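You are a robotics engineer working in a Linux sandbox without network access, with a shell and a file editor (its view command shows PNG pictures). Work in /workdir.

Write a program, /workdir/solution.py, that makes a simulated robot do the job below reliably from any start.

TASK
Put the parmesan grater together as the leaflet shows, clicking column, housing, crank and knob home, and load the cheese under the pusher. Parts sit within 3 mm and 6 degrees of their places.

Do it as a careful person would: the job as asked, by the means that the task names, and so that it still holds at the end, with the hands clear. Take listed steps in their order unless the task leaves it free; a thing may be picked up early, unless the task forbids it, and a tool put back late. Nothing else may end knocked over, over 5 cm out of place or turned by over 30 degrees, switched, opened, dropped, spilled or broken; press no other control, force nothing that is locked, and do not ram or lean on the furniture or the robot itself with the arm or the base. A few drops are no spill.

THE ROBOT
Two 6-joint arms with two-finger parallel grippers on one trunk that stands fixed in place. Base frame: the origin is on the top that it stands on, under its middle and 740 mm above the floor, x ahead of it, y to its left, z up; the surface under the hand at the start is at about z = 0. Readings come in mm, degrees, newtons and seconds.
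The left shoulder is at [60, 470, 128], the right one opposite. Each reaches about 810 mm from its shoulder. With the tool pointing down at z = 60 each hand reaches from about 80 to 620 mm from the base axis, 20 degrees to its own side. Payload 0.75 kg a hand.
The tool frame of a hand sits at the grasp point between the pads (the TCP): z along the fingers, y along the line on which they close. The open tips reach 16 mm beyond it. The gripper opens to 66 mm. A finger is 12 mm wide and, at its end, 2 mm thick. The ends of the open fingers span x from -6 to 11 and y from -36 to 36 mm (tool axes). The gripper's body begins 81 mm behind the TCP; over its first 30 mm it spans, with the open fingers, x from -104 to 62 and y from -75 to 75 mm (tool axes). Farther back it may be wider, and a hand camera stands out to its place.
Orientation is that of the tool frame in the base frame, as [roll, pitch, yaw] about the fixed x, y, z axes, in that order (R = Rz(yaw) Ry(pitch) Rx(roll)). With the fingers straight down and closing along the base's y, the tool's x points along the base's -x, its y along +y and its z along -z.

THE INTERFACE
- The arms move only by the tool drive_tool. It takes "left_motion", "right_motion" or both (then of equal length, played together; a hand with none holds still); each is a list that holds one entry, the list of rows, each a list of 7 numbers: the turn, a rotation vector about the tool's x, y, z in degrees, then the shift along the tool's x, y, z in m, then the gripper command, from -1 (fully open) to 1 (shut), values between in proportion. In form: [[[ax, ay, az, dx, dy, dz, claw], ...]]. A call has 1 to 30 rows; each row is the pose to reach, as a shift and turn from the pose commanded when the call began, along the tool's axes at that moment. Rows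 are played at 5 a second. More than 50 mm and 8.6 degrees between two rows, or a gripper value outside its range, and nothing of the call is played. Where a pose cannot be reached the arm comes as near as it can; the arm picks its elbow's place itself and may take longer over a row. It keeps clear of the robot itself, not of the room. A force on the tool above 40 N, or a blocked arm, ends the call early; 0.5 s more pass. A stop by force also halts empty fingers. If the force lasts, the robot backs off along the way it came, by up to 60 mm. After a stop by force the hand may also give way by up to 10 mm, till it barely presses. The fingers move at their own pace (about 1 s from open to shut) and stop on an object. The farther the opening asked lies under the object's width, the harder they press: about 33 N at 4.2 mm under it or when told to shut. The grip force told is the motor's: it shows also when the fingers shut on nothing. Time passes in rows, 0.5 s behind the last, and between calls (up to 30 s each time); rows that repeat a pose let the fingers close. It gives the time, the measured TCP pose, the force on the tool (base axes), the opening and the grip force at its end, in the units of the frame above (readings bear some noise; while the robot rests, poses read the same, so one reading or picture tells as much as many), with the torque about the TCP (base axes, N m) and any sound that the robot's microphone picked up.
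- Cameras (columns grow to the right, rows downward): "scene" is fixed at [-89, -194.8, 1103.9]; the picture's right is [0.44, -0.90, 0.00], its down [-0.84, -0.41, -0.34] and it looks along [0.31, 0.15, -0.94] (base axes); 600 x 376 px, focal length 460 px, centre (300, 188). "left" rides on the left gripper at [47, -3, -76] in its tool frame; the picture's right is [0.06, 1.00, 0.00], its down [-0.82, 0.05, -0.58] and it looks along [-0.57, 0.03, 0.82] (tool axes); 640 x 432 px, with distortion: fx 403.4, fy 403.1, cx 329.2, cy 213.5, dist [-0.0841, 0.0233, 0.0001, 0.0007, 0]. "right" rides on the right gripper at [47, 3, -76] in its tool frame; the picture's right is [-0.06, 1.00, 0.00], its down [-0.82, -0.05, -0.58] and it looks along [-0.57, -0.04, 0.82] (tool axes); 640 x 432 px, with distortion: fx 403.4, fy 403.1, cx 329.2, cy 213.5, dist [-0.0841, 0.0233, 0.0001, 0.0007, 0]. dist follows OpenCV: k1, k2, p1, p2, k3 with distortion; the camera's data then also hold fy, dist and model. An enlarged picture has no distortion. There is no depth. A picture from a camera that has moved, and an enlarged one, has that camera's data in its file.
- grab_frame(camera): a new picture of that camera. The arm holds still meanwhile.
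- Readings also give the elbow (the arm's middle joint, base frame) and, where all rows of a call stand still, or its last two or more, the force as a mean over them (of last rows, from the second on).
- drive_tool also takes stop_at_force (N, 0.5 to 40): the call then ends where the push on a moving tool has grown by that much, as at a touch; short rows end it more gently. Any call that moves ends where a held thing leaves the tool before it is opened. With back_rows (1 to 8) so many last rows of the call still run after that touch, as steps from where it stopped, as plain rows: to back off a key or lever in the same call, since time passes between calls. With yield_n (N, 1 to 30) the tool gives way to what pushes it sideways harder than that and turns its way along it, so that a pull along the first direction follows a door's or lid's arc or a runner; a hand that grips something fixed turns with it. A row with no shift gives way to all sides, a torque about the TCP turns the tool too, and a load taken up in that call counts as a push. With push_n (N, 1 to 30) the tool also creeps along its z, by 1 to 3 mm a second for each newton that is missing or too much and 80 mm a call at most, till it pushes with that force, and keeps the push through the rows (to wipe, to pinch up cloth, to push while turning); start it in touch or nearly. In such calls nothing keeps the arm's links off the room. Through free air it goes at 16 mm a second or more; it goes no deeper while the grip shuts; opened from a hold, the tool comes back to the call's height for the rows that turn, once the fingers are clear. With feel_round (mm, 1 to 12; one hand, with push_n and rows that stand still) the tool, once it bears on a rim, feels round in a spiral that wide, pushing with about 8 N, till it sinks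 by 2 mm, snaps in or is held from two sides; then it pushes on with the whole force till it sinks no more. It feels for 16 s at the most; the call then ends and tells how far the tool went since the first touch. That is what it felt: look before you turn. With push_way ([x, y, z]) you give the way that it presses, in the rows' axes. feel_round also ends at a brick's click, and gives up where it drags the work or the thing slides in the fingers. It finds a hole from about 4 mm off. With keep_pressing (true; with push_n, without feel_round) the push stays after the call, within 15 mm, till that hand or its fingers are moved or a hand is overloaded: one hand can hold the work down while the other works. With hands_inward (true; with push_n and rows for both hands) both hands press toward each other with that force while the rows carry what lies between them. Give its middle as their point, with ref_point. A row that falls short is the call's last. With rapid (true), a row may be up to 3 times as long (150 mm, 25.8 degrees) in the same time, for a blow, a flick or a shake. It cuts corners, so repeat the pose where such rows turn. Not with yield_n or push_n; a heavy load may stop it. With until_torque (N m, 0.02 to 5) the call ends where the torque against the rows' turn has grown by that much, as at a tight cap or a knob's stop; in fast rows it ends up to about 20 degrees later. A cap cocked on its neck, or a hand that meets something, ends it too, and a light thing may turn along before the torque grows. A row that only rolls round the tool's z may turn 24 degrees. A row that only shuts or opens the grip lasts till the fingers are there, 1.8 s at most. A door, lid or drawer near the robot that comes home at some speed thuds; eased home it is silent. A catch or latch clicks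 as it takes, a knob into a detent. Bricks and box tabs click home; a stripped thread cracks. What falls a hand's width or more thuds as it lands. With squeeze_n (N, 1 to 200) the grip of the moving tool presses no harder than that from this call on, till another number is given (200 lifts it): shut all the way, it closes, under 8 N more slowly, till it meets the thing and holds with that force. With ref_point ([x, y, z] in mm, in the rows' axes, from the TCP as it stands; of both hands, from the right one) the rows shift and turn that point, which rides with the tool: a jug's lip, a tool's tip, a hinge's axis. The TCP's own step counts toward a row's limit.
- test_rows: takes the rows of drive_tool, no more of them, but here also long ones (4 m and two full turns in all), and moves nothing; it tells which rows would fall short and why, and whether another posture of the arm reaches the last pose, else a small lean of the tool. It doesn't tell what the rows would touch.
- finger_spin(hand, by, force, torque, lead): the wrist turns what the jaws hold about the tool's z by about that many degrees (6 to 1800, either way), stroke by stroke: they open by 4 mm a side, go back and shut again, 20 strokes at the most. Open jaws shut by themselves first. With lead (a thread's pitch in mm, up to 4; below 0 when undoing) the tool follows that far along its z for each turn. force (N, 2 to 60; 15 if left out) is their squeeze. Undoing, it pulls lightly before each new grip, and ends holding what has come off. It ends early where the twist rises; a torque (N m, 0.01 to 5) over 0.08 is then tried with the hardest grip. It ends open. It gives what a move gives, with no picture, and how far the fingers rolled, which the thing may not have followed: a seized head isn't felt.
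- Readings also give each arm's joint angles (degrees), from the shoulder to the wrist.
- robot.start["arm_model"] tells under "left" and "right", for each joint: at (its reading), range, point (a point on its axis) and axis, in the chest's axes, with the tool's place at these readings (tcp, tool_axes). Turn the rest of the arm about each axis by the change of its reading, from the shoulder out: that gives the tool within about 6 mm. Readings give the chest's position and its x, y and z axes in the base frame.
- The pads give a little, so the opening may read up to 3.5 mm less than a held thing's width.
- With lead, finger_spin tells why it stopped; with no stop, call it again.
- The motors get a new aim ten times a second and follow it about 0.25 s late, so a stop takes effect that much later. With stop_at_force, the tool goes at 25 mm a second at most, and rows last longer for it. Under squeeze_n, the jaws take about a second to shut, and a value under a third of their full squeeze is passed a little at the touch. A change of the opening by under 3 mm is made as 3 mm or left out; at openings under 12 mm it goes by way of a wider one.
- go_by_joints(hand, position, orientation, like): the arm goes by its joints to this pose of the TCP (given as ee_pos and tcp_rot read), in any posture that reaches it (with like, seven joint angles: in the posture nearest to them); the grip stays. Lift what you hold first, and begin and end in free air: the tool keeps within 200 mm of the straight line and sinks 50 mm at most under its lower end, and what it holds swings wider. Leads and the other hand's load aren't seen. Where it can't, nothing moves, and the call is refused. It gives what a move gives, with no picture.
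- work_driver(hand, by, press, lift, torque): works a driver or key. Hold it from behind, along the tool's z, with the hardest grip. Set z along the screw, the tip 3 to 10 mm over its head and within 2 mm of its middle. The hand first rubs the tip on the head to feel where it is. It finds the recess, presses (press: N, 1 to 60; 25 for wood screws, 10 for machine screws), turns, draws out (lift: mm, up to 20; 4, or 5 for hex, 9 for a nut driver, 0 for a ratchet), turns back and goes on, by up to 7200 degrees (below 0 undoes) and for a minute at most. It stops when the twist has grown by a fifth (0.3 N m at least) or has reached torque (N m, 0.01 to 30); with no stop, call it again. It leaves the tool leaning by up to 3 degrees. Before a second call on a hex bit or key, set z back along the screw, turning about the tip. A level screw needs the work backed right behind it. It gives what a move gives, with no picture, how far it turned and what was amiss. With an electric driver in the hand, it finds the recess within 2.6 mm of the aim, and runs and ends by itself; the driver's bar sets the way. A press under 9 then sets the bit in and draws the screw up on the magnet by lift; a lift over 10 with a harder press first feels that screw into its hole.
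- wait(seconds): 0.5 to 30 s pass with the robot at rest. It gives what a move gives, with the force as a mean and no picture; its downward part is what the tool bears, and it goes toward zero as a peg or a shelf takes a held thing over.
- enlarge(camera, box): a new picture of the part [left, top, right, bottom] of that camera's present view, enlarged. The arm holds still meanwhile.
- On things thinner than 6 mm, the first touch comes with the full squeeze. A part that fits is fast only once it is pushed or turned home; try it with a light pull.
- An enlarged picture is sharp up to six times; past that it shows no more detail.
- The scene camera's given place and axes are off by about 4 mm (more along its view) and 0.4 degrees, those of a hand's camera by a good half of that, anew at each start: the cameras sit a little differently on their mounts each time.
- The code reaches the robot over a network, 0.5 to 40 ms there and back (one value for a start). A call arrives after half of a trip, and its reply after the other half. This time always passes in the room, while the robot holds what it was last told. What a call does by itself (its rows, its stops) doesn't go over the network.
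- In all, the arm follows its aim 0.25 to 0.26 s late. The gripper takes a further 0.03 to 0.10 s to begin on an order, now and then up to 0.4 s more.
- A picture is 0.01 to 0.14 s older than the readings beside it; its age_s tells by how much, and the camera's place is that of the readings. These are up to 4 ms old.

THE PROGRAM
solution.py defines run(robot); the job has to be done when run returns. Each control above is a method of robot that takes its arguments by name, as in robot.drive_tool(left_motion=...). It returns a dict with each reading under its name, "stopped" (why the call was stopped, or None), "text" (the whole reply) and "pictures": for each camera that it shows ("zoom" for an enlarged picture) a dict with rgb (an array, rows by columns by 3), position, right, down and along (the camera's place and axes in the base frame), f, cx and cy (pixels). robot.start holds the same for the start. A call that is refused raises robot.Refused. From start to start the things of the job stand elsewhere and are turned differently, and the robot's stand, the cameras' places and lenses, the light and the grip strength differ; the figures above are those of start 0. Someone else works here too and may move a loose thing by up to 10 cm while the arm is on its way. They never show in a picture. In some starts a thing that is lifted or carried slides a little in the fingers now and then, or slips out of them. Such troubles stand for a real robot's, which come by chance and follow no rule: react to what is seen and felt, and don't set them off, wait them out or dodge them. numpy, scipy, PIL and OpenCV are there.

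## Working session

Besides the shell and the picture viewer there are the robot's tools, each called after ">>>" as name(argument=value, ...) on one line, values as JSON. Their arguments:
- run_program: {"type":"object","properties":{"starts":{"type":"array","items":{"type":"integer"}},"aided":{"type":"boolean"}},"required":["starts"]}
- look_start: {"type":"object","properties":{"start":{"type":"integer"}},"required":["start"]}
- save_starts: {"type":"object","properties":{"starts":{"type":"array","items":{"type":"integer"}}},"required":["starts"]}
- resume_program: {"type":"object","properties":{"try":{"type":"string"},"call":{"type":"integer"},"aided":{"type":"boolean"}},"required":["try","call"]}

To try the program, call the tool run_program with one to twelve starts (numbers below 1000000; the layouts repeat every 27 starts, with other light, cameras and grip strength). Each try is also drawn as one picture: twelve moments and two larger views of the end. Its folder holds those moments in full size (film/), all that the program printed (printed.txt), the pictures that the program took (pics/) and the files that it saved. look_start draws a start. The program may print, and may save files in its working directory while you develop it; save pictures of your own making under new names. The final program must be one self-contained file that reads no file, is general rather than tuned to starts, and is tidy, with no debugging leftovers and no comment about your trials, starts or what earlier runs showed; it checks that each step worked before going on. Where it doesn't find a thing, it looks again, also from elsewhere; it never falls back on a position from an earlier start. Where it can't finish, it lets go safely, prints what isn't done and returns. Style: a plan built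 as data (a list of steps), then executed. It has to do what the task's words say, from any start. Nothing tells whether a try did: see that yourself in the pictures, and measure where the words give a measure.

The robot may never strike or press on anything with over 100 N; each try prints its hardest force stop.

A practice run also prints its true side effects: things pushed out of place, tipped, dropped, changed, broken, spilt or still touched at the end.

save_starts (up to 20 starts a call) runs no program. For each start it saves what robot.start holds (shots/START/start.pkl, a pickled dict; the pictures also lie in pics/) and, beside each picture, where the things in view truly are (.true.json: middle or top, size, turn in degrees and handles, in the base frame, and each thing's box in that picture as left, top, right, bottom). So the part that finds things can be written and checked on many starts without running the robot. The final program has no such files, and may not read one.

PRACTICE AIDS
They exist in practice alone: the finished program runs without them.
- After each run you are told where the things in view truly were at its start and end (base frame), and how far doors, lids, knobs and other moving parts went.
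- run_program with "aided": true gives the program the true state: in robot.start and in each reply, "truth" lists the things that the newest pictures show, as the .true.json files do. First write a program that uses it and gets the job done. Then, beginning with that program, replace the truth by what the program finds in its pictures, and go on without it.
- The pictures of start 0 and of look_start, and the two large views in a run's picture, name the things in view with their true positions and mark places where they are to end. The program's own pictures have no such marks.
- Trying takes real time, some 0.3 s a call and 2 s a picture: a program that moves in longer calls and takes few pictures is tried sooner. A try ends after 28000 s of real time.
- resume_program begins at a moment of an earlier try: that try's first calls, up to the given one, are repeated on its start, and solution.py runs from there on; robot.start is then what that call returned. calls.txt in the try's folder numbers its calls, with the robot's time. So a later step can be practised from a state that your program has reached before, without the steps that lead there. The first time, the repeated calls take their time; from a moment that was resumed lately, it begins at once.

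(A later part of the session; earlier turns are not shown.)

```bash
cd /workdir && ls && wc -l src/*.py dev/*.py && cat src/a_kin.py src/b_shape.py
```

```text
dev
pics
runs
shots
solution.py
src
start0
   154 src/a_kin.py
   154 src/b_shape.py
   103 src/c_parts.py
   137 src/d_view.py
   228 src/e_belief.py
   169 src/f_search.py
   195 src/g_room.py
   189 src/h_arms.py
   203 src/i_looks.py
   231 src/j_work.py
    14 dev/a.py
    95 dev/ba.py
    58 dev/dv.py
    10 dev/ed.py
   145 dev/kin.py
    48 dev/lib.py
    13 dev/loglib.py
    32 dev/mock.py
    17 dev/mont.py
    17 dev/plot.py
    44 dev/pshapes.py
    16 dev/s1.py
   102 dev/shape.py
     7 dev/show.py
    12 dev/t1.py
    15 dev/t10.py
    30 dev/t2.py
    19 dev/t3.py
    37 dev/t4.py
    16 dev/t5.py
    39 dev/t6.py
    13 dev/t7.py
     9 dev/t8.py
    14 dev/t9.py
    51 dev/trace.py
    38 dev/x1.py
    39 dev/x2.py
    13 dev/x3.py
    17 dev/x4.py
    62 dev/xbase.py
  2805 total
import copy
import itertools
import math
from collections import namedtuple
from functools import cached_property, lru_cache

import cv2
import numpy as np
from scipy.spatial.transform import Rotation

# ----------------------------------------------------------------------------------------------
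# Poses (4 x 4, millimetres and degrees) and the arms' kinematics
# ----------------------------------------------------------------------------------------------
X, Y, Z = np.eye(3)
SIDE = {"left": 1.0, "right": -1.0}
OTHER = {"left": "right", "right": "left"}
UPPER_ARM, FOREARM, HAND_LENGTH = np.array([59.55, 0.0, 300.0]), 300.0, 199.8
JOINT_LOW = np.array([-175.0, -104.0, 2.0, -175.0, -105.0, -175.0])
JOINT_HIGH = np.array([175.0, 70.0, 178.0, 175.0, 126.0, 175.0])


def unit(v):
    v = np.asarray(v, float)
    return v / np.maximum(np.linalg.norm(v, axis=-1, keepdims=True), 1e-12)


def norm(v):
    return float(np.linalg.norm(v))


def turn(vector):
    """Rotation matrix of a rotation vector in degrees."""
    return cv2.Rodrigues(np.radians(np.asarray(vector, float)))[0]


def turn_vector(matrix):
    return Rotation.from_matrix(matrix[:3, :3]).as_rotvec(degrees=True)


def pose(rotation=None, at=(0, 0, 0)):
    result = np.eye(4)
    if rotation is not None:
        result[:3, :3] = rotation
    result[:3, 3] = at
    return result


def shift(*vector):
    return pose(None, np.ravel(vector))


def spin(vector):
    return pose(turn(vector))


def inverse(t):
    return pose(t[:3, :3].T, -t[:3, :3].T @ t[:3, 3])


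def apply(t, points):
    return np.asarray(points, float) @ t[:3, :3].T + t[:3, 3]


def angle_between(a, b):
    return math.degrees(math.acos(max(-1.0, min(1.0, float(np.dot(unit(a), unit(b)))))))


def gap(a, b, point=(0, 0, 0)):
    """Distance (at a point of the body) and angle between two poses."""
    cosine = (np.sum(a[:3, :3] * b[:3, :3]) - 1) / 2
    return norm(apply(a, point) - apply(b, point)), math.degrees(math.acos(max(-1, min(1, cosine))))


def blend(a, b, share):
    step = turn_vector(a[:3, :3].T @ b[:3, :3])
    return pose(a[:3, :3] @ turn(step * share), a[:3, 3] + share * (b[:3, 3] - a[:3, 3]))


def frame(z, y, at=(0, 0, 0)):
    """The pose with this z axis whose y axis lies nearest to y."""
    z = unit(z)
    x = unit(np.cross(y, z))
    return pose(np.column_stack([x, np.cross(z, x), z]), at)


def adjoint(t):
    """Maps a small shift and turn given in the frame t to the frame that t is given in."""
    result = np.kron(np.eye(2), t[:3, :3])
    result[:3, 3:] = np.radians(np.cross(t[:3, 3], t[:3, :3].T)).T
    return result


def about_y(degrees):
    c, s = math.cos(math.radians(degrees)), math.sin(math.radians(degrees))
    return np.array([[c, 0, s], [0, 1, 0], [-s, 0, c]])


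def about_z(degrees):
    c, s = math.cos(math.radians(degrees)), math.sin(math.radians(degrees))
    return np.array([[c, -s, 0], [s, c, 0], [0, 0, 1]])


def shoulder(hand):
    return np.array([60.0, 470.0 * SIDE[hand], 128.0])


def arm_chain(hand, q):
    """Elbow, wrist, tool pose and the six joint axes at joint angles q."""
    sign = -SIDE[hand]
    waist = about_z(sign * q[0])
    fore = waist @ about_y(q[1] + q[2])
    rolled = fore @ about_z(sign * q[3])
    tool = rolled @ about_y(q[4]) @ about_z(sign * q[5])
    elbow = shoulder(hand) + waist @ about_y(q[1]) @ UPPER_ARM
    wrist = elbow + FOREARM * fore[:, 2]
    axes = np.array([sign * Z, waist[:, 1], waist[:, 1], sign * fore[:, 2], rolled[:, 1],
                     sign * tool[:, 2]])
    return elbow, wrist, pose(tool, wrist + HAND_LENGTH * tool[:, 2]), axes


def tool_pose(hand, q):
    return arm_chain(hand, q)[2]


def jacobian(hand, q):
    """Shift (mm) and turn (degrees) of the tool, in base axes, for a degree of each joint."""
    elbow, wrist, tool, axes = arm_chain(hand, q)
    pivots = np.array([shoulder(hand), shoulder(hand), elbow, wrist, wrist, wrist])
    return np.vstack([np.radians(np.cross(axes, tool[:3, 3] - pivots)).T, axes.T])


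def postures(hand, tool, margin=3.0):
    """All joint angles, elbow up, that reach the tool pose with this margin to the joints' ends."""
    sign = -SIDE[hand]
    reach = tool[:3, 3] - HAND_LENGTH * tool[:3, 2] - shoulder(hand)
    upper, span = norm(UPPER_ARM), norm(reach)
    bend = (span ** 2 - upper ** 2 - FOREARM ** 2) / (2 * upper * FOREARM)
    if not -0.95 < bend < 0.985:
        return []
    bend = math.acos(bend)
    lean = (math.atan2(math.hypot(reach[0], reach[1]), reach[2])
            - math.atan2(FOREARM * math.sin(bend), upper + FOREARM * math.cos(bend)))
    crook = math.atan2(UPPER_ARM[0], UPPER_ARM[2])
    yaw, q2, q3 = np.degrees([math.atan2(reach[1], reach[0]), lean - crook, bend + crook])
    m = (about_z(yaw) @ about_y(q2 + q3)).T @ tool[:3, :3]
    found = []
    for flip in (1, -1):
        q4 = math.atan2(flip * m[1, 2], flip * m[0, 2])
        q5 = flip * math.acos(max(-1.0, min(1.0, m[2, 2])))
        q6 = math.atan2(flip * m[2, 1], -flip * m[2, 0])
        q = np.array([sign * yaw, q2, q3, *np.degrees([sign * q4, q5, sign * q6])])
        if np.all(q > JOINT_LOW + margin) and np.all(q < JOINT_HIGH - margin):
            found.append(q)
    return found


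# ----------------------------------------------------------------------------------------------
# Shapes: solids lofted through rings, and the edges of them that an eye sees
# ----------------------------------------------------------------------------------------------
def oblong(half_x, half_y, z, corner=0.0, steps=6):
    """A level ring: a rectangle, with rounded corners if a radius is given."""
    points = []
    for quarter, (sx, sy) in enumerate([(1, 1), (-1, 1), (-1, -1), (1, -1)]):
        for a in (quarter + np.linspace(0, 1, steps + 1 if corner else 1)) * math.pi / 2:
            points.append([sx * (half_x - corner) + corner * math.cos(a),
                           sy * (half_y - corner) + corner * math.sin(a), z])
    return np.array(points)


def circles(*profile, sides=40):
    a = np.arange(sides) * 2 * math.pi / sides
    return [np.column_stack([r * np.cos(a), r * np.sin(a), np.full(sides, z)]) for r, z in profile]


def squares(*profile):
    return [oblong(half, half, z) for half, z in profile]


def loft(rings, place=np.eye(4), soft=(), tube=False):
    """Quads through the rings (up the outside, down the inside); soft rings show no crease."""
    hard = [i not in soft for i in range(len(rings))]
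    if not tube:
        rings = [0 * rings[0] + rings[0].mean(0), *rings, 0 * rings[-1] + rings[-1].mean(0)]
        hard = [False, *hard, False]
    v = apply(place, np.array(rings))
    beside, above = np.roll(v, -1, 1), np.roll(v, -1, 0)
    across = np.roll(above, -1, 1)
    normals = unit(np.cross(across - v, above - beside))
    bands, rims = (slice(None), slice(None)) if tube else (slice(0, -1), slice(1, -1))
    quads = np.stack([v, beside, across, above], 2)[bands].reshape(-1, 4, 3)
    round_edges = np.stack([v, beside, normals, np.roll(normals, 1, 0)], 2)[rims]
    long_edges = np.stack([v, above, normals, np.roll(normals, 1, 1)], 2)[bands]
    hard = np.concatenate([np.repeat(hard[rims], v.shape[1]), np.ones(len(quads), bool)])
    return quads, np.concatenate([round_edges, long_edges]).reshape(-1, 4, 3), hard


def slab(half_x, half_y, corner, low, high, edge, steps=6):
    """A plate with rounded corners and edges."""
    arc = [(edge * (1 - math.sin(a)), edge * (1 - math.cos(a))) for a in np.radians([0, 30, 60, 90])]
    profile = [(inset, low + rise) for inset, rise in arc]
    profile += [(inset, high - rise) for inset, rise in arc[::-1]]
    return loft([oblong(half_x - inset, half_y - inset, z, corner - inset, steps)
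                 for inset, z in profile], soft=range(8))


def block(x0, x1, y0, y1, z0, z1):
    return loft([oblong((x1 - x0) / 2, (y1 - y0) / 2, z) for z in (z0, z1)],
                shift((x0 + x1) / 2, (y0 + y1) / 2, 0))


def sphere_points(count):
    i = np.arange(count) + 0.5
    z, a = 1 - 2 * i / count, math.pi * (1 + 5 ** 0.5) * i
    return np.column_stack([np.sqrt(1 - z * z) * np.cos(a), np.sqrt(1 - z * z) * np.sin(a), z])


def thin(count, most):
    """Indices of at most so many items, evenly spread."""
    return np.linspace(0, count - 1, min(count, most)).astype(int)


class Shape:
    """A union of lofts with points sampled along its edges."""

    DIRECTIONS = sphere_points(300).astype(np.float32)

    def __init__(self, *lofts, spacing=1.5):
        self.quads, edges, hard = (np.concatenate(item) for item in zip(*lofts))
        q = self.quads
        self.normals = unit(np.cross(q[:, 2] - q[:, 0], q[:, 3] - q[:, 1]))
        self.levels = np.sum(self.normals * q.mean(1), 1)
        self.corners = np.unique(q.reshape(-1, 3).round(3), axis=0)
        self.middle = (self.corners.min(0) + self.corners.max(0)) / 2
        self.radius = np.linalg.norm(self.corners - self.middle, axis=1).max()
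        bend = np.sum(edges[:, 2] * edges[:, 3], 1)
        lengths = np.linalg.norm(edges[:, 1] - edges[:, 0], axis=1) * (bend < 0.99995)
        ends = np.cumsum(lengths)
        run = np.arange(spacing / 2, ends[-1], spacing)
        i = np.searchsorted(ends, run)
        share = ((ends[i] - run) / lengths[i])[:, None]
        self.points = edges[i, 0] * share + edges[i, 1] * (1 - share)
        self.tangents = unit(edges[i, 1] - edges[i, 0])
        self.faces = edges[i, 2:]
        self.face_levels = np.einsum("nkj,nj->nk", self.faces, self.points)
        self.creased = hard[i] & (bend[i] < 0.88)

    def hides(self, eye, points, depth=0.15):
        """Which points lie behind this shape, seen from the eye (all in the shape's frame)."""
        hidden = np.zeros(len(points), bool)
        rays = points - eye
        near = np.linalg.norm(np.cross(unit(rays), self.middle - eye), axis=1) < self.radius
        if near.any():
            front = self.normals @ eye > self.levels
            q = (self.quads[front] - eye).astype(np.float32)
            walls, rays = np.cross(q, np.roll(q, -1, 1)), rays[near].astype(np.float32)
            behind = points[near] @ self.normals[front].T < self.levels[front] - depth
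            for k in range(4):
                behind &= rays @ walls[:, k].T <= 0
            hidden[near] = behind.any(1)
        return hidden

    def edges(self, eye, most):
        """Visible edge points, their normals across the line of sight, and which are outline."""
        facing = self.faces @ eye > self.face_levels
        outline = facing[:, 0] != facing[:, 1]
        i = np.flatnonzero(outline | (self.creased & facing[:, 0]))
        i = i[thin(len(i), most)]
        i = i[~self.hides(eye, self.points[i])]
        across = unit(np.cross(self.tangents[i], self.points[i] - eye))
        flip = np.where(np.sum(across * self.faces[i].sum(1), 1) < 0, -1.0, 1.0)
        return self.points[i], across * flip[:, None], outline[i]

    @lru_cache(maxsize=None)
    def skin(self, spacing):
        """Points all over the surface, about so far apart."""
        points = [self.points]
        for a, b, c, d in self.quads:
            u = np.linspace(0, 1, 2 + int(max(norm(b - a), norm(c - d)) / spacing))[:, None, None]
            v = np.linspace(0, 1, 2 + int(norm(d - a) / spacing))[:, None]
            points.append(((a + u * (b - a)) * (1 - v) + (d + u * (c - d)) * v).reshape(-1, 3))
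        points = np.vstack(points)
        return points[np.unique(np.round(points / spacing), axis=0, return_index=True)[1]]

    @cached_property
    def spots(self):
        """Random points on the faces, and the faces' normals."""
        q, random = self.quads, np.random.default_rng(0)
        areas = np.linalg.norm(np.cross(q[:, 2] - q[:, 0], q[:, 3] - q[:, 1]), axis=1)
        i = random.choice(len(q), 400, p=areas / areas.sum())
        return np.einsum("nk,nkj->nj", random.dirichlet([0.7] * 4, 400), q[i]), self.normals[i]

    def face_points(self, eye):
        points, normals = self.spots
        points = points[np.sum(unit(eye - points) * normals, 1) > 0.15]
        return points[~self.hides(eye, points)]

    @cached_property
    def templates(self):
        """For each direction of view: edge points, their normals, points on it and beside it."""
        result = []
        for direction in self.DIRECTIONS:
            eye = self.middle + (250 + self.radius) * direction
            points, across, outline = self.edges(eye, 130)
            beside = (points + 4 * across)[outline]
            beside = beside[~self.hides(eye, 3 * beside - 2 * eye)]
            result.append([group[np.linspace(0, len(group) - 1, 44).astype(int)].T for group in
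                           (points, across, np.vstack([self.face_points(eye), points[:1]]), beside)])
        return np.array(result, np.float32)
```

```bash
cd /workdir && cat src/c_parts.py src/d_view.py
```

```text
# ----------------------------------------------------------------------------------------------
# The things. Each part goes into its place along its own -z, its origin first.
# ----------------------------------------------------------------------------------------------
AXIS_HEIGHT, CRANK_ARM = 48.0, 62.0
RING_X, SOCKET_X, PLATE_TOP = -44.2, 42.4, 18.0
BARREL = shift(0, 0, AXIS_HEIGHT) @ spin(90 * Y)
SHAPES = {
    "base": Shape(
        slab(115, 60, 31, 1, PLATE_TOP, 3, steps=4),
        loft(circles((36.5, 18), (36.5, 23), (34, 23), (34, 18)), shift(RING_X, 0, 0), tube=True),
        loft([oblong(21, 25, 18), oblong(21, 25, 38.2), oblong(17, 21, 38.2), oblong(17, 21, 18)],
             shift(SOCKET_X, 0, 0), tube=True)),
    "bowl": Shape(loft(circles((31, 0), (32.5, 8), (44, 26), (48, 46), (47.5, 47), (45.5, 47),
                               (41.3, 27), (27, 4.7), sides=48), soft=(1, 2, 3, 4, 6))),
    "column": Shape(loft([oblong(15, 19, 0), oblong(15, 19, 66), oblong(11, 14, 66),
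                          oblong(11, 14, 80), oblong(9, 12, 82)])),
    "housing": Shape(
        loft([oblong(12.5, 15.5, 17), oblong(12.5, 15.5, 0), oblong(16, 19, 0), oblong(16, 19, 27)],
             soft=(3,)),
        loft(circles((29, -34), (29, 34), (8.5, 34), (8.5, 30), (26, 30), (26, -34)), BARREL,
             soft=(4,), tube=True),
        loft(squares((20.5, 67), (20.5, 118), (17.5, 118), (17.5, 67)), soft=(0, 3), tube=True)),
    "drum": Shape(loft(circles((5.6, 0), (7.1, 1.5), (7.1, 20), (22.4, 20), (24, 22), (24, 82),
                               (26, 82), (26, 104), (21, 104), (21, 44)), soft=(9,))),
    "crank": Shape(
        loft(circles((8, 15), (8, 0), (13, 0), (13, 18), (11.8, 20), sides=32)),
        loft(circles((9, 0), (9, 8.8), (5, 8.8), (5, 25), (3.5, 27), sides=24),
             shift(CRANK_ARM, 0, 0)),
        block(9, 58, -7.5, 7.5, 0, 8.3), spacing=1.0),
    "knob": Shape(loft(circles((6.5, 18), (6.5, 0), (11.5, 0), (11.3, 18), (12.2, 23.6), (11.5, 30),
                               (8, 33), sides=32), soft=(3, 4, 5)), spacing=1.0),
    "hopper": Shape(loft(squares((24.5, 0), (24.5, 16), (21.3, 16), (30, 32), (26.5, 32),
                                 (17.6, 16), (17.6, 14), (22, 14), (22, 0)), tube=True)),
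    "cheese": Shape(loft(squares((15.25, 0.25), (15.25, 30.75))), spacing=1.0),
    "pusher": Shape(loft(squares((16.4, 0), (16.4, 54))), slab(21, 21, 4, 53.5, 66, 3, steps=4)),
    "wide board": Shape(slab(110, 135, 14, 0, 12, 1.5), block(-65, -45, 63, 89, 12, 23), spacing=3.0),
    "small board": Shape(slab(100, 135, 14, 0, 12, 1.5), spacing=3.0),
    "leaflet": Shape(loft([oblong(210, 161, -1), oblong(210, 161, 1)],
                          shift(0, -3, 132.5) @ spin(55 * X)), spacing=3.0),
}
COLOURS = {"base": "red", "bowl": "pale", "column": "red", "housing": "pale", "drum": "steel",
           "crank": "black", "knob": "red", "hopper": "red", "cheese": "yellow", "pusher": "pale",
           "wide board": "wood", "small board": "wood", "leaflet": "pale"}
LANDMARKS = ("base", "wide board", "small board", "leaflet")

# Where the leaflet puts each part, in the base's frame.
HOUSING = shift(SOCKET_X, 0, 84)
PLACES = {
    "base": np.eye(4), "bowl": shift(RING_X, 0, PLATE_TOP), "column": shift(SOCKET_X, 0, PLATE_TOP),
    "housing": HOUSING, "drum": HOUSING @ BARREL @ shift(0, 0, 48) @ spin(180 * Y),
    "crank": HOUSING @ BARREL @ shift(0, 0, 35), "knob": HOUSING @ BARREL @ shift(CRANK_ARM, 0, 44),
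    "hopper": HOUSING @ shift(0, 0, 104), "cheese": HOUSING @ shift(0, 0, 71),
    "pusher": HOUSING @ shift(0, 0, 102)}

# The turns that leave a part as it is.
ROUND = 24
FOLDS = {"base": 1, "bowl": ROUND, "column": 2, "housing": 1, "drum": ROUND, "crank": 1,
         "knob": ROUND, "hopper": 4, "cheese": 4, "pusher": 4}
TWINS = {name: [spin(360 * k / folds * Z) for k in range(folds)] for name, folds in FOLDS.items()}
TWINS["cheese"] = [shift(0, 0, 15.5) @ pose(matrix) @ shift(0, 0, -15.5)
                   for matrix in Rotation.create_group("O").as_matrix()]


def twin_nearest(name, where, reference):
    """Of the poses that are the same for this part, the one turned most like the reference."""
    if FOLDS[name] == ROUND:
        return frame(where[:3, 2], reference[:3, 1], where[:3, 3])
    return min((where @ twin for twin in TWINS[name]), key=lambda t: gap(t, reference)[1])


# Where a part can be pinched: the point between the pads, the line they close on, the width.
PINCHES = {
    "bowl": [((45.0, 0, 37), side * unit([1, 0, -0.2]), 3) for side in (1, -1)],
    "column": [((0, 0, z), line, width) for z in (55, 42) for line, width in ((X, 30), (Y, 38))],
    "housing": [((0, 0, 101), line, 41) for line in (X, -X, Y, -Y)],
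    "drum": [((0, 0, 95), Y, 52)],
    "crank": [((0, 0, 14.5), side * about_z(a) @ Y, 26) for side in (1, -1) for a in (-40, 0, 40)],
    "knob": [((0, 0, 24), Y, 24)],
    "hopper": [((0, 0, 29), Y, 60)],
    "cheese": [((0, 0, 28.5), Y, 31)],
    "pusher": [((0, 0, 58), Y, 42)],
}

# The middle of the pads, in the tool frame.
PAD = np.array([2.0, 0.0, 7.0])
# A finger, section by section in the tool frame: z, x from, x to, and y from, y to beyond the pad.
FINGER = np.array([(-73, -22, 22, 5, 28), (-46, -27, 27, 5, 28), (-30, -20, 20, 4, 22),
                   (16, -3, 8, 0, 2)], float)
# The gripper's rail, motor, bracket, camera and wrist: x from, x to, y from, y to, z from, z to.
GRIPPER_BODY = np.array([(-19, 21, -75, 75, -97, -73), (-39, 10, -22, 22, -131, -97),
                         (-117, -39, -24, 24, -137, -95), (21, 64, -16, 16, -110, -68),
                         (-40, 40, -40, 40, -200, -131)], float)


@lru_cache(maxsize=None)
def gripper_shape(opening):
    """The gripper, a little oversize, to tell what it hides."""
    fingers = [loft([oblong((x1 - x0) / 2 + 1, (y1 - y0) / 2 + 1, z + np.sign(z))
                     + [(x0 + x1) / 2, side * (opening + y0 + y1) / 2, 0]
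                     for z, x0, x1, y0, y1 in FINGER]) for side in (1, -1)]
    return Shape(*fingers, *(block(*box) for box in GRIPPER_BODY), spacing=10.0)


# ----------------------------------------------------------------------------------------------
# Pictures: their edges and colours, and how well poses of a shape match them
# ----------------------------------------------------------------------------------------------
# An arm at one moment: its joint readings, its opening and the key of its joints' play.
Stance = namedtuple("Stance", "q opening play")
TABLE_TINT = np.array([-0.12, 0.0, 0.06])


def camera_pose(picture):
    axes = np.column_stack([picture["right"], picture["down"], picture["along"]])
    return pose(Rotation.from_matrix(axes).as_matrix(), picture["position"])


def white_balance(picture):
    """Gains that give the table, the bluest thing in the picture, its known tint."""
    pixels = np.log(cv2.blur(np.float32(picture["rgb"]), (5, 5))[::4, ::4].reshape(-1, 3) + 1)
    pixels = pixels[pixels[:, 1] > math.log(50)]
    blue = pixels[:, 2] - pixels[:, 0]
    table = np.median((pixels - pixels[:, 1:2])[blue > np.percentile(blue, 95) - 0.1], axis=0)
    return np.exp(TABLE_TINT - table).astype(np.float32)


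def ramp(value, none, full):
    return np.clip((value - none) / (full - none), 0, 1)


class View:
    """One picture of a hand's camera, freed of distortion."""

    def __init__(self, picture, hand, stances, gains, mount):
        self.hand, self.stances, self.f = hand, stances, picture["f"]
        self.centre = np.array([picture["cx"], picture["cy"]]) - 0.5
        self.image, self.gains = np.ascontiguousarray(picture["rgb"], np.uint8), gains
        if picture.get("dist") is not None:
            lens, ideal = (np.array([[self.f, 0, self.centre[0]], [0, fy, self.centre[1]], [0, 0, 1]])
                           for fy in (picture["fy"], self.f))
            self.image = cv2.undistort(self.image, lens, np.array(picture["dist"]), None, ideal)
        self.free = np.zeros(self.image.shape[:2], np.uint8)
        self.free[4:-4, 4:-4] = 1
        for quad in gripper_shape(round(stances[hand].opening)).quads:
            if quad[:, 2].max() > -60:
                corners = np.int32(self.pixels(apply(inverse(mount), quad)))
                cv2.fillConvexPoly(self.free, cv2.convexHull(corners), 0)

    def pixels(self, points):
        return self.f * points[..., :2] / np.maximum(points[..., 2:], 5.0) + self.centre

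    def cells(self, x, y, z):
        """Flat indices of the pixels of points in the camera's frame, kept within the picture."""
        rows, columns = self.free.shape
        scale = np.float32(self.f) / np.maximum(z, np.float32(0.01))
        u = np.clip(x * scale + np.float32(self.centre[0] + 0.5), 0, columns - 1).astype(np.int32)
        v = np.clip(y * scale + np.float32(self.centre[1] + 0.5), 0, rows - 1).astype(np.int32)
        return v * columns + u

    @lru_cache(maxsize=14)
    def gradients(self):
        """The colour gradients in 64ths, and the size of those that the grain alone makes."""
        smooth = cv2.GaussianBlur(np.float32(self.image), (0, 0), 0.9)
        gx, gy = (np.int16(8 * cv2.Sobel(smooth, -1, *way)) for way in ((1, 0), (0, 1)))
        return gx, gy, max(0.4, float(np.median(np.linalg.norm(gx[::3, ::3], axis=2))) / 64)

    @lru_cache(maxsize=14)
    def edge_distances(self):
        """For eight directions, the distance to the nearest edge in quarter pixels."""
        gx, gy, grain = self.gradients()
        edge = np.nonzero(cv2.Canny(gx, gy, 64 * (0.7 + 1.3 * grain), 64 * (1.5 + 2 * grain),
                                    L2gradient=True))
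        gx, gy = np.float32(gx[edge]), np.float32(gy[edge])
        angles = np.arctan2(2 * (gx * gy).sum(1), (gx * gx - gy * gy).sum(1))
        blank, result = np.ones_like(self.free), []
        for direction in np.arange(8) * math.pi / 4:
            blank[edge] = np.cos(angles - direction) < 0.75
            distance = np.minimum(cv2.distanceTransform(blank, cv2.DIST_L2, 3), 64)
            result.append(cv2.convertScaleAbs(distance, alpha=4))
        return result

    @lru_cache(maxsize=14)
    def edge_map(self, level):
        """Nearness to an edge of each direction, less what clutter would give by chance."""
        width = 2 ** (level / 1.5)
        table = np.uint8(120 * np.exp(-np.arange(256) / 4 / (1.5 * width)))
        near = [cv2.LUT(distance, table) for distance in self.edge_distances()]
        size = (int(8 * width) + 9,) * 2
        return np.ravel([cv2.addWeighted(m, 1, cv2.blur(m, size), -0.7, 0, dtype=cv2.CV_8S)
                         for m in near])

    @lru_cache(maxsize=50)
    def colour(self, name):
        """How much each pixel is of a colour, from 0 to 100."""
        r, g, b = cv2.split(cv2.GaussianBlur(self.image * self.gains, (0, 0), 1.0) + 4)
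        red, blue, light = np.log(r / g), np.log(b / g), np.maximum(np.maximum(r, g), b)
        table = ramp(blue - red, 0.04, 0.1) * ramp(blue, -0.06, -0.02) * ramp(light, 45, 60)
        if table.mean() > 0.02:
            light *= 150 / np.clip(np.percentile(light[table > 0][::16], 70), 100, 220)
        rules = {
            "table": lambda: table,
            "green": lambda: ramp(red, -0.1, -0.2) * ramp(blue, -0.1, -0.2),
            "red": lambda: ramp(red + blue, 0.1, 0.2) * ramp(red, 0.2, 0.3),
            "wood": lambda: ramp(red, 0.17, 0.24) * ramp(red + blue, 0.15, 0.05) * ramp(light, 95, 125),
            "yellow": lambda: (ramp(red + 0.6 * blue, -0.06, -0.11) * ramp(red, -0.1, 0)
                               * ramp(light, 70, 100)),
            "pale": lambda: ramp(red, 0.27, 0.2) * ramp(red, -0.06, -0.02) * ramp(light, 40, 60),
            "black": lambda: ramp(light, 85, 65) * ramp(red, 0.45, 0.3),
            "steel": lambda: ramp(red, 0.27, 0.2) * (1 - table)}
        return np.uint8(100 * rules[name]())

    def spots(self, poses, points):
        """Pixel indices of points (poses x 3 x points) of a thing at poses in the camera's frame."""
        return self.cells(*np.moveaxis(poses[:, :3, :3] @ points + poses[:, :3, 3:], 1, 0))

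    def edge_match(self, poses, cells, across, tolerance):
        normals = poses[:, :2, :3] @ across
        bins = (np.arctan2(normals[:, 1], normals[:, 0]) * np.float32(8 / math.pi)
                + np.float32(16.5)).astype(np.int32) & 7
        level = int(np.clip(round(1.5 * math.log2(tolerance)), 0, 7))
        return self.edge_map(level)[bins * self.free.size + cells] / np.float32(100)

    def edges_near(self, pixels, normals, reach):
        """Offsets and weights of the strongest edges along the normal of each pixel."""
        steps = np.arange(-int(reach) - 1, int(reach) + 2)
        grid = np.float32(pixels[:, None] + steps[:, None] * normals[:, None])
        gx, gy, grain = self.gradients()
        gx, gy = (cv2.remap(g, grid, None, cv2.INTER_LINEAR) / 64 for g in (gx, gy))
        nx, ny = normals[:, 0, None, None], normals[:, 1, None, None]
        across = np.linalg.norm(gx * nx + gy * ny, axis=2)
        along = np.linalg.norm(gx * ny - gy * nx, axis=2)[:, 1:-1]
        before, here, after = across[:, :-2], across[:, 1:-1], across[:, 2:]
        strength = np.maximum(here - 2 * along - 1.2 * grain, 0)
        strength *= (here > before) & (here >= after)
        offsets = steps[1:-1] + np.clip(
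            0.5 * (before - after) / np.minimum(before - 2 * here + after, -1e-6), -1, 1)
        best = np.argsort(-strength, 1)[:, :3]
        strength = np.take_along_axis(strength, best, 1)
        return np.take_along_axis(offsets, best, 1), strength / (strength + 2.5)
```

```bash
cd /workdir && cat src/e_belief.py src/f_search.py
```

```text
# ----------------------------------------------------------------------------------------------
# Belief: the arms' errors and the things' poses under one covariance, fitted to edges in pictures
# ----------------------------------------------------------------------------------------------
def spread(millimetres, degrees):
    return np.concatenate([np.broadcast_to(millimetres, 3), np.broadcast_to(degrees, 3)]) * 1.0


JOINT_OFFSETS = np.array([1.0, 1.2, 1.5, 2.5, 2.5, 2.5])
JOINT_PLAY = np.array([0.1, 0.12, 0.15, 0.35, 0.25, 0.25])
RANDOM = np.random.default_rng(0)
# What a view shows of a thing: edge points and normals in the thing's frame, the thing's pose in
# the camera's frame, pixels to a millimetre, and the share of its edges that is in sight.
Sight = namedtuple("Sight", "points across relative scale share")


def play_kept(q, earlier):
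    """How much of the joints' play is still the same after moving from the earlier angles."""
    return math.exp(-norm(q - earlier) / 40)


def pixel_motion(view, sight):
    """Pixels and normals of a sight, and each pixel's normal motion as the thing moves."""
    points = apply(sight.relative, sight.points)
    normals = unit((sight.across @ sight.relative[:3, :3].T)[:, :2])
    depth = -np.sum(normals * points[:, :2], 1) / points[:, 2]
    motion = view.f / points[:, 2:] * np.column_stack([normals, depth]) @ sight.relative[:3, :3]
    return (view.pixels(points), normals,
            np.hstack([motion, np.radians(np.cross(sight.points, motion))]))


def small_moves(steps, centre):
    """Poses for rows of shift and turn, the turn being about a centre."""
    result = np.tile(np.eye(4, dtype=np.float32), (len(steps), 1, 1))
    result[:, :3, :3] = Rotation.from_rotvec(steps[:, 3:], degrees=True).as_matrix()
    result[:, :3, 3] = steps[:, :3] + centre - result[:, :3, :3] @ centre
    return result


class Belief:
    """Each entry is a pose or six joint angles. A thing's pose is relative to its holder."""

    def __init__(self, mounts):
        self.mean, self.holder, self.covariance = {}, {}, np.zeros((0, 0))
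        for hand, mount in mounts.items():
            self.add((hand, "stand"), shift(shoulder(hand)), spread(3, 0.4))
            self.add((hand, "offsets"), np.zeros(6), JOINT_OFFSETS)
            self.add((hand, "mount"), mount, spread(2, 0.3))

    def copy(self):
        other = copy.copy(self)
        other.mean, other.holder = dict(self.mean), dict(self.holder)
        other.covariance = self.covariance.copy()
        return other

    def rows(self, key):
        first = 6 * list(self.mean).index(key)
        return slice(first, first + 6)

    def drop(self, key):
        if key in self.mean:
            self.covariance = np.delete(np.delete(self.covariance, self.rows(key), 0),
                                        self.rows(key), 1)
            del self.mean[key]
            self.holder.pop(key, None)

    def add(self, key, mean, deviation):
        self.drop(key)
        self.mean[key] = mean
        self.covariance = np.pad(self.covariance, (0, 6))
        self.covariance[-6:, -6:] = np.diag(np.square(deviation))

    def put(self, name, where, deviation, holder=None, about=None):
        self.add(name, where, np.zeros(6))
        self.holder[name] = holder
        self.doubt(name, deviation, about)

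    def doubt(self, name, deviation, about=None):
        """Allows for a thing's having moved, about its middle or about a frame on it."""
        root = adjoint(shift(SHAPES[name].middle) if about is None else about) * deviation
        self.covariance[self.rows(name), self.rows(name)] += root @ root.T

    def add_play(self, key, earlier, kept):
        self.add(key, kept * self.mean[earlier], np.zeros(6))
        self.covariance[-6:] = kept * self.covariance[self.rows(earlier)]
        self.covariance[:, -6:] = kept * self.covariance[:, self.rows(earlier)]
        self.covariance[-6:, -6:] += np.diag(JOINT_PLAY ** 2 * (1 - kept ** 2))

    def stand(self, hand):
        return self.mean[hand, "stand"] @ shift(-shoulder(hand))

    def where(self, name, stances=None):
        """The pose of a thing or of a hand's tool."""
        if name in SIDE:
            q, _, play = stances[name]
            return self.stand(name) @ tool_pose(name, q + self.mean[name, "offsets"] + self.mean[play])
        holder = self.holder[name]
        return self.where(holder, stances) @ self.mean[name] if holder else self.mean[name]

    def camera(self, view):
        return self.where(view.hand, view.stances) @ self.mean[view.hand, "mount"]

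    def motion(self, name, stances):
        """How a thing or a tool moves in the room with each entry of the belief."""
        result = np.zeros((6, len(self.covariance)))
        if name in SIDE:
            q, _, play = stances[name]
            q = q + self.mean[name, "offsets"]
            joints = adjoint(shift(tool_pose(name, q)[:3, 3])) @ jacobian(name, q)
            result[:, self.rows((name, "offsets"))] = result[:, self.rows(play)] = joints
            result[:, self.rows((name, "stand"))] = adjoint(self.mean[name, "stand"])
        elif name:
            result = self.motion(self.holder[name], stances)
            result[:, self.rows(name)] = adjoint(self.where(name, stances))
        return result

    def seen_motion(self, view, name):
        """The same for a thing against a camera, in the thing's frame."""
        result = self.motion(name, view.stances) - self.motion(view.hand, view.stances)
        result[:, self.rows((view.hand, "mount"))] = -adjoint(self.camera(view))
        return adjoint(inverse(self.where(name, view.stances))) @ result

    def hidden(self, eye, points, stances, but=None):
        """Which points the grippers and the known things hide from the eye."""
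        hidden = np.zeros(len(points), bool)
        shapes = {hand: gripper_shape(round(stances[hand].opening)) for hand in SIDE}
        shapes.update({name: SHAPES[name] for name in self.holder if name != but})
        for name, shape in shapes.items():
            if "board" not in name:
                into = inverse(self.where(name, stances))
                hidden |= shape.hides(apply(into, eye), apply(into, points), 0.5)
        return hidden

    def sight(self, view, name, most=320):
        camera, where = self.camera(view), self.where(name, view.stances)
        relative = inverse(camera) @ where
        points, across, _ = SHAPES[name].edges(inverse(relative)[:3, 3], most)
        seen = apply(relative, points)
        pixels = view.pixels(seen)
        keep = (seen[:, 2] > 25) & np.all((pixels > 4) & (pixels + 5 < view.free.shape[::-1]), 1)
        keep[keep] = ~self.hidden(camera[:3, 3], apply(where, points[keep]), view.stances, name)
        scale = view.f / np.median(seen[keep, 2]) if keep.any() else 1.0
        return Sight(points[keep], across[keep], relative, scale, keep.sum() / max(len(keep), 1))

    def set_from(self, prior, change):
        for i, (key, mean) in enumerate(prior.items()):
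            step = change[6 * i:6 * i + 6]
            if mean.ndim == 1:
                self.mean[key] = mean + step
            else:
                centre = SHAPES[key].middle if key in SHAPES else np.zeros(3)
                moved = centre + step[:3] + np.cross(np.radians(step[3:]), centre)
                self.mean[key] = mean @ pose(turn(step[3:]), moved) @ shift(-centre)

    def seek(self, view, name):
        """The change of the belief that best lays a thing on a picture, found by sampling."""
        sight, middle = self.sight(view, name, 200), SHAPES[name].middle
        centred = adjoint(shift(-middle)) @ self.seen_motion(view, name)
        covariance = centred @ self.covariance @ centred.T + 1e-6 * np.eye(6)
        root = np.linalg.cholesky(covariance)
        motion = pixel_motion(view, sight)[2] @ adjoint(shift(middle)) @ root
        effects, axes = np.linalg.eigh(motion.T @ motion / len(motion))
        effects, root = np.sqrt(np.maximum(effects, 1e-9)), root @ axes
        finest = math.sqrt(sight.scale)
        if effects.max() < 0.7 * finest:
            return np.zeros(len(self.covariance))
        points, across = np.float32(sight.points.T), np.float32(sight.across.T)
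        draws = RANDOM.normal(size=(3000, 6)) * np.linspace(0, 1.8, 3000)[:, None] ** 0.7
        for tolerance, kept in zip(np.geomspace(max(min(effects.max() / 2.5, 9 * finest), finest),
                                                finest, 8), (60, 40, 30, 20, 12, 8, 4, 1)):
            poses = np.float32(sight.relative) @ small_moves(draws @ root.T, middle)
            match = view.edge_match(poses, view.spots(poses, points), across, tolerance)
            score = match.sum(1) / (match.shape[1] + 15) - 0.003 * np.sum(draws ** 2, 1)
            best = draws[np.argsort(-score)[:kept]]
            steps = RANDOM.normal(size=(800, 6)) * np.minimum(0.6, 0.6 * tolerance / effects)
            draws = np.vstack([best, best[np.arange(800) % kept] + steps])
        return self.covariance @ centred.T @ np.linalg.solve(covariance, root @ best[0])

    def fit(self, pairs, change=None, widths=(2.0, 1.0)):
        """An iterated Kalman update from the edges of (view, thing) pairs."""
        prior, size = dict(self.mean), len(self.covariance)
        change = np.zeros(size) if change is None else change
        posterior = self.covariance
        for width in widths:
            self.set_from(prior, change)
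            terms = []
            for view, name in pairs:
                sight = self.sight(view, name)
                if len(sight.points) > 8:
                    pixels, normals, motion = pixel_motion(view, sight)
                    grain, moves = math.sqrt(max(sight.scale, 1)), self.seen_motion(view, name)
                    offsets, weights = view.edges_near(pixels, normals, 2.5 * width * grain + 1)
                    offsets = offsets + (motion @ moves @ change)[:, None]
                    worth = min(1.0, 40 * math.sqrt(sight.share) / len(pixels))
                    terms.append((moves, motion / grain, offsets / grain, weights, worth))
            for sigma in width * np.array([1.0, 0.85, 0.7, 0.6, 0.55]):
                information, pull = np.zeros((size, size)), np.zeros(size)
                for moves, motion, offsets, weights, worth in terms:
                    errors = offsets - (motion @ (moves @ change))[:, None]
                    odds = weights * np.exp(-0.5 * (errors / sigma) ** 2)
                    odds *= worth / sigma ** 2 / (odds.sum(1, keepdims=True) + 0.15)
                    information += moves.T @ (motion.T * odds.sum(1) @ motion) @ moves
                    pull += moves.T @ (motion.T @ np.sum(odds * offsets, 1))
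                posterior = np.linalg.solve(np.eye(size) + self.covariance @ information,
                                            self.covariance)
                change = posterior @ pull
        self.set_from(prior, change)
        self.covariance = (posterior + posterior.T) / 2

    def support(self, view, name):
        """The share of a thing's edges in sight that the picture bears out, and how many those are."""
        sight = self.sight(view, name)
        if len(sight.points) < 12:
            return 0.0, 0.0
        grain = math.sqrt(max(sight.scale, 1))
        offsets, weights = view.edges_near(*pixel_motion(view, sight)[:2], 2 * grain + 1)
        found = ramp(weights, 0.05, 0.3) * ramp(np.abs(offsets) / grain, 1.5, 0.6)
        return float(found.max(1).mean()), sight.share

    def tint(self, view, name):
        """The share of a thing's faces in sight that has its colour."""
        camera, where = self.camera(view), self.where(name, view.stances)
        points = apply(where, SHAPES[name].face_points(apply(inverse(where), camera[:3, 3])))
        points = points[~self.hidden(camera[:3, 3], points, view.stances, name)]
        cells = view.cells(*apply(inverse(camera), points).T)
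        cells = cells[view.free.ravel()[cells] > 0]
        return (view.colour(COLOURS[name]).ravel()[cells].sum() / 100 + 2.4) / (len(cells) + 3)


# ----------------------------------------------------------------------------------------------
# Finding a thing in pictures, wherever and however it lies
# ----------------------------------------------------------------------------------------------
TABLE = np.array([[20.0, -640.0], [700.0, 640.0]])
# Where a thing's colour is sure to show, if not at its middle: point, colour, slack in mm.
MARKS = {"drum": ((0, 0, 93), "green", 22), "crank": ((0, 0, 10), "black", 0),
         "hopper": ((0, 0, 16), "red", 22), "housing": ((0, 0, 59), "pale", 10),
         "leaflet": ((0, -75, 30), "pale", 20), "wide board": ((0, 0, 6), "wood", 50),
         "small board": ((0, 0, 6), "wood", 50)}
# Its own directions that point up in the ways that a thing can rest.
UPS = np.array([Z, Z, Z, Z, X, -X, Y, -Y, -Z])


def upright(up):
    """A rotation that turns this direction of a thing upward."""
    return frame(up, Y if abs(up[1]) < 0.9 else X)[:3, :3].T


def guesses(belief, views, name, region, count):
    """Random resting poses that put the thing where the views show its colour."""
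    shape = SHAPES[name]
    mark, colour, slack = MARKS.get(name, (shape.middle, COLOURS[name], 0))
    yaws = Rotation.from_euler("z", RANDOM.uniform(0, 360, (1800, 1)), degrees=True).as_matrix()
    if name in LANDMARKS:
        turns, step, heights = yaws, 10.0, [mark[2]]
    else:
        turns = yaws @ np.array([upright(up) for up in UPS])[np.arange(1800) % len(UPS)]
        turns = np.vstack([turns, Rotation.random(1200, RANDOM).as_matrix()])
        step = min(7.0, shape.radius / 5)
        heights = np.arange(8, min(shape.radius + 28, 90), step)
    grid = np.stack(np.meshgrid(*(np.arange(a, b, step) for a, b in region.T), heights), -1)
    grid = np.float32(grid.reshape(-1, 3))
    votes, voters = np.zeros(len(grid)), np.zeros(len(grid))
    for view in views:
        camera = belief.camera(view)
        scale = view.f / max(camera[2, 3], 150)
        paint = cv2.blur(view.colour(colour) * view.free, (int(6 * scale) + 1,) * 2)
        around = cv2.blur(view.colour(colour), (int(3 * shape.radius * scale),) * 2)
        paint = cv2.dilate(paint, np.ones((int(2 * slack * scale) + 1,) * 2, np.uint8))
        cells = view.cells(*apply(inverse(camera), grid).T)
        free = view.free.ravel()[cells]
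        votes += free * ramp(paint.ravel()[cells], 20.0, 60.0) * ramp(around.ravel()[cells], 120.0, 60.0)
        voters += free
    odds = (votes / (voters + 0.25)) ** 8
    if odds.max() < 0.003:
        return np.zeros((0, 4, 4), np.float32)
    spots = grid[RANDOM.choice(len(grid), 4 * count, p=odds / odds.sum())]
    choice = RANDOM.integers(len(turns), size=len(spots))
    lowest = spots[:, 2] + (turns[:, 2] @ (shape.corners - mark).T).min(1)[choice]
    keep = np.flatnonzero((lowest > -4) & (lowest < 24))[:count]
    poses = np.tile(np.eye(4, dtype=np.float32), (len(keep), 1, 1))
    poses[:, :3, :3] = turns[choice[keep]]
    poses[:, :3, 3] = spots[keep] - poses[:, :3, :3] @ mark
    poses[:, :2, 3] += RANDOM.uniform(-step / 2, step / 2, (len(keep), 2))
    return poses


def likeness(eyes, name, poses, tolerance, stride=1):
    """How well a thing at each pose matches the views' edges and colours (tolerance in mm)."""
    shape = SHAPES[name]
    total, count = np.zeros(len(poses)), np.full(len(poses), 40.0 / stride)
    middles = poses[:, :3, :3] @ np.float32(shape.middle) + poses[:, :3, 3]
    templates = shape.templates[..., ::stride]
    for view, camera in eyes:
        seen = apply(inverse(camera), middles)
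        half = np.array(view.free.shape[::-1]) / 2
        outside = (np.abs(view.pixels(seen) - half) - half).max(1) * seen[:, 2] / view.f
        i = np.flatnonzero((seen[:, 2] > 40) & (outside < 0.6 * shape.radius))
        if len(i):
            toward = np.einsum("nj,njk->nk", np.float32(camera[:3, 3]) - middles[i], poses[i, :3, :3])
            nearest = (toward @ Shape.DIRECTIONS.T).argmax(1)
            points, across, inner, outer = np.moveaxis(templates[nearest], 1, 0)
            relative = np.float32(inverse(camera)) @ poses[i]
            free, paint = view.free.ravel(), view.colour(COLOURS[name]).ravel()
            on, inner, outer = (view.spots(relative, group) for group in
                                (points, inner[..., ::2], outer[..., ::2]))
            match = view.edge_match(relative, on, across, tolerance * view.f / np.median(seen[i, 2]))
            total[i] += ((match * free[on]).sum(1) - 0.012 * ((100 - paint[inner]) * free[inner]).sum(1)
                         - 0.004 * (paint[outer] * free[outer]).sum(1))
            count[i] += free[on].sum(1)
    sunk = -(poses[:, 2, :3] @ shape.corners.T).min(1) - poses[:, 2, 3]
    return total / count - 0.2 * ramp(sunk, 4, 16) * (name not in LANDMARKS)


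def distinct(poses, scores, middle, apart, most):
    """Indices of the best poses that differ from each other in place or by 25 degrees."""
    order = np.argsort(-scores)[:40 * most]
    places, turns = poses[order, :3, :3] @ middle + poses[order, :3, 3], poses[order, :3, :3]
    left, chosen = np.ones(len(order), bool), []
    while left.any() and len(chosen) < most:
        i = left.argmax()
        chosen.append(order[i])
        left &= ((np.linalg.norm(places - places[i], axis=1) > apart)
                 | (turns.reshape(-1, 9) @ turns[i].ravel() < 2.81))
    return chosen


def candidates(belief, views, name, region=TABLE, count=24000):
    """The few poses of a thing that match the views best, climbed to from random guesses."""
    shape, eyes = SHAPES[name], [(view, belief.camera(view)) for view in views]
    poses = guesses(belief, views, name, region, count)
    if not len(poses):
        return []
    coarse = float(np.clip(shape.radius / 9, 3.5, 12))
    freedom = spread([1, 1, 0.2], [0.2, 0.2, 1]) if name in LANDMARKS else np.ones(6)
    flips = small_moves(np.array([spread(0, way) for way in (
        0 * Z, 90 * Z, 180 * Z, -90 * Z, 180 * X, 180 * Y)]), shape.middle)
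    scores = likeness(eyes, name, poses, coarse, stride=2)
    for tolerance, most in zip(np.geomspace(coarse, 1.5, 6), (200, 80, 30, 4, 12, 6)):
        poses = poses[distinct(poses, scores, shape.middle, 2 * coarse, most)]
        if most == 4:
            poses = (poses[:, None] @ flips[:4 if name in LANDMARKS else 6]).reshape(-1, 4, 4)
        for size in (1.0, 0.6, 0.35):
            steps = RANDOM.normal(size=(len(poses), 14 if most > 50 else 40, 6))
            steps *= size * tolerance * spread(0.8, 75 / shape.radius) * freedom
            steps[:, 0] = 0
            tries = np.repeat(poses, steps.shape[1], 0) @ small_moves(steps.reshape(-1, 6), shape.middle)
            scores = likeness(eyes, name, tries, tolerance).reshape(len(poses), -1)
            poses = tries[scores.argmax(1) + steps.shape[1] * np.arange(len(poses))]
            scores = scores.max(1)
    return [pose(Rotation.from_matrix(poses[i, :3, :3]).as_matrix(), poses[i, :3, 3])
            for i in np.argsort(-scores) if scores[i] > 0.7 * scores.max()]


def evidence(belief, views, name):
    """How far the views together bear out a thing's edges and colour (0 to 1)."""
    total, weight = 0.0, 0.3
    for view in views:
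        support, share = belief.support(view, name)
        if share:
            total += share * support * ramp(belief.tint(view, name), 0.1, 0.6)
            weight += share
    return total / weight


def levelled(where):
    return frame(Z, where[:3, 1], [*where[:2, 3], 0])


def found_in(belief, views, name, region=TABLE, count=24000):
    """The evidence for a thing's best pose in the views, and the belief that has it there."""
    best = 0.0, belief
    for where in candidates(belief, views, name, region, count):
        trial = belief.copy()
        if name in LANDMARKS:
            trial.put(name, levelled(where), spread([20, 20, 0.1], [0.03, 0.03, 5]))
            for view in sorted(views, key=lambda view: -trial.sight(view, name).share):
                trial = tracked_in(trial, view, name)[1]
        else:
            trial.put(name, where, spread(15, 10))
            trial.fit([(view, name) for view in views])
        if apply(trial.where(name), SHAPES[name].corners)[:, 2].min() > -6:
            best = max(best, (evidence(trial, views, name), trial), key=lambda item: item[0])
    return best


def tracked_in(belief, view, name, least=0.45):
    """Whether a view shows a thing about where it is believed (None: out of sight), and the
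    belief that has learnt from it."""
    sight = belief.sight(view, name, 200)
    if sight.share < 0.15 or len(sight.points) < 12:
        return None, belief
    trial = belief.copy()
    trial.fit([(view, name)], trial.seek(view, name))
    if trial.support(view, name)[0] * ramp(trial.tint(view, name), 0.1, 0.6) < least:
        return False, belief
    return True, trial
```

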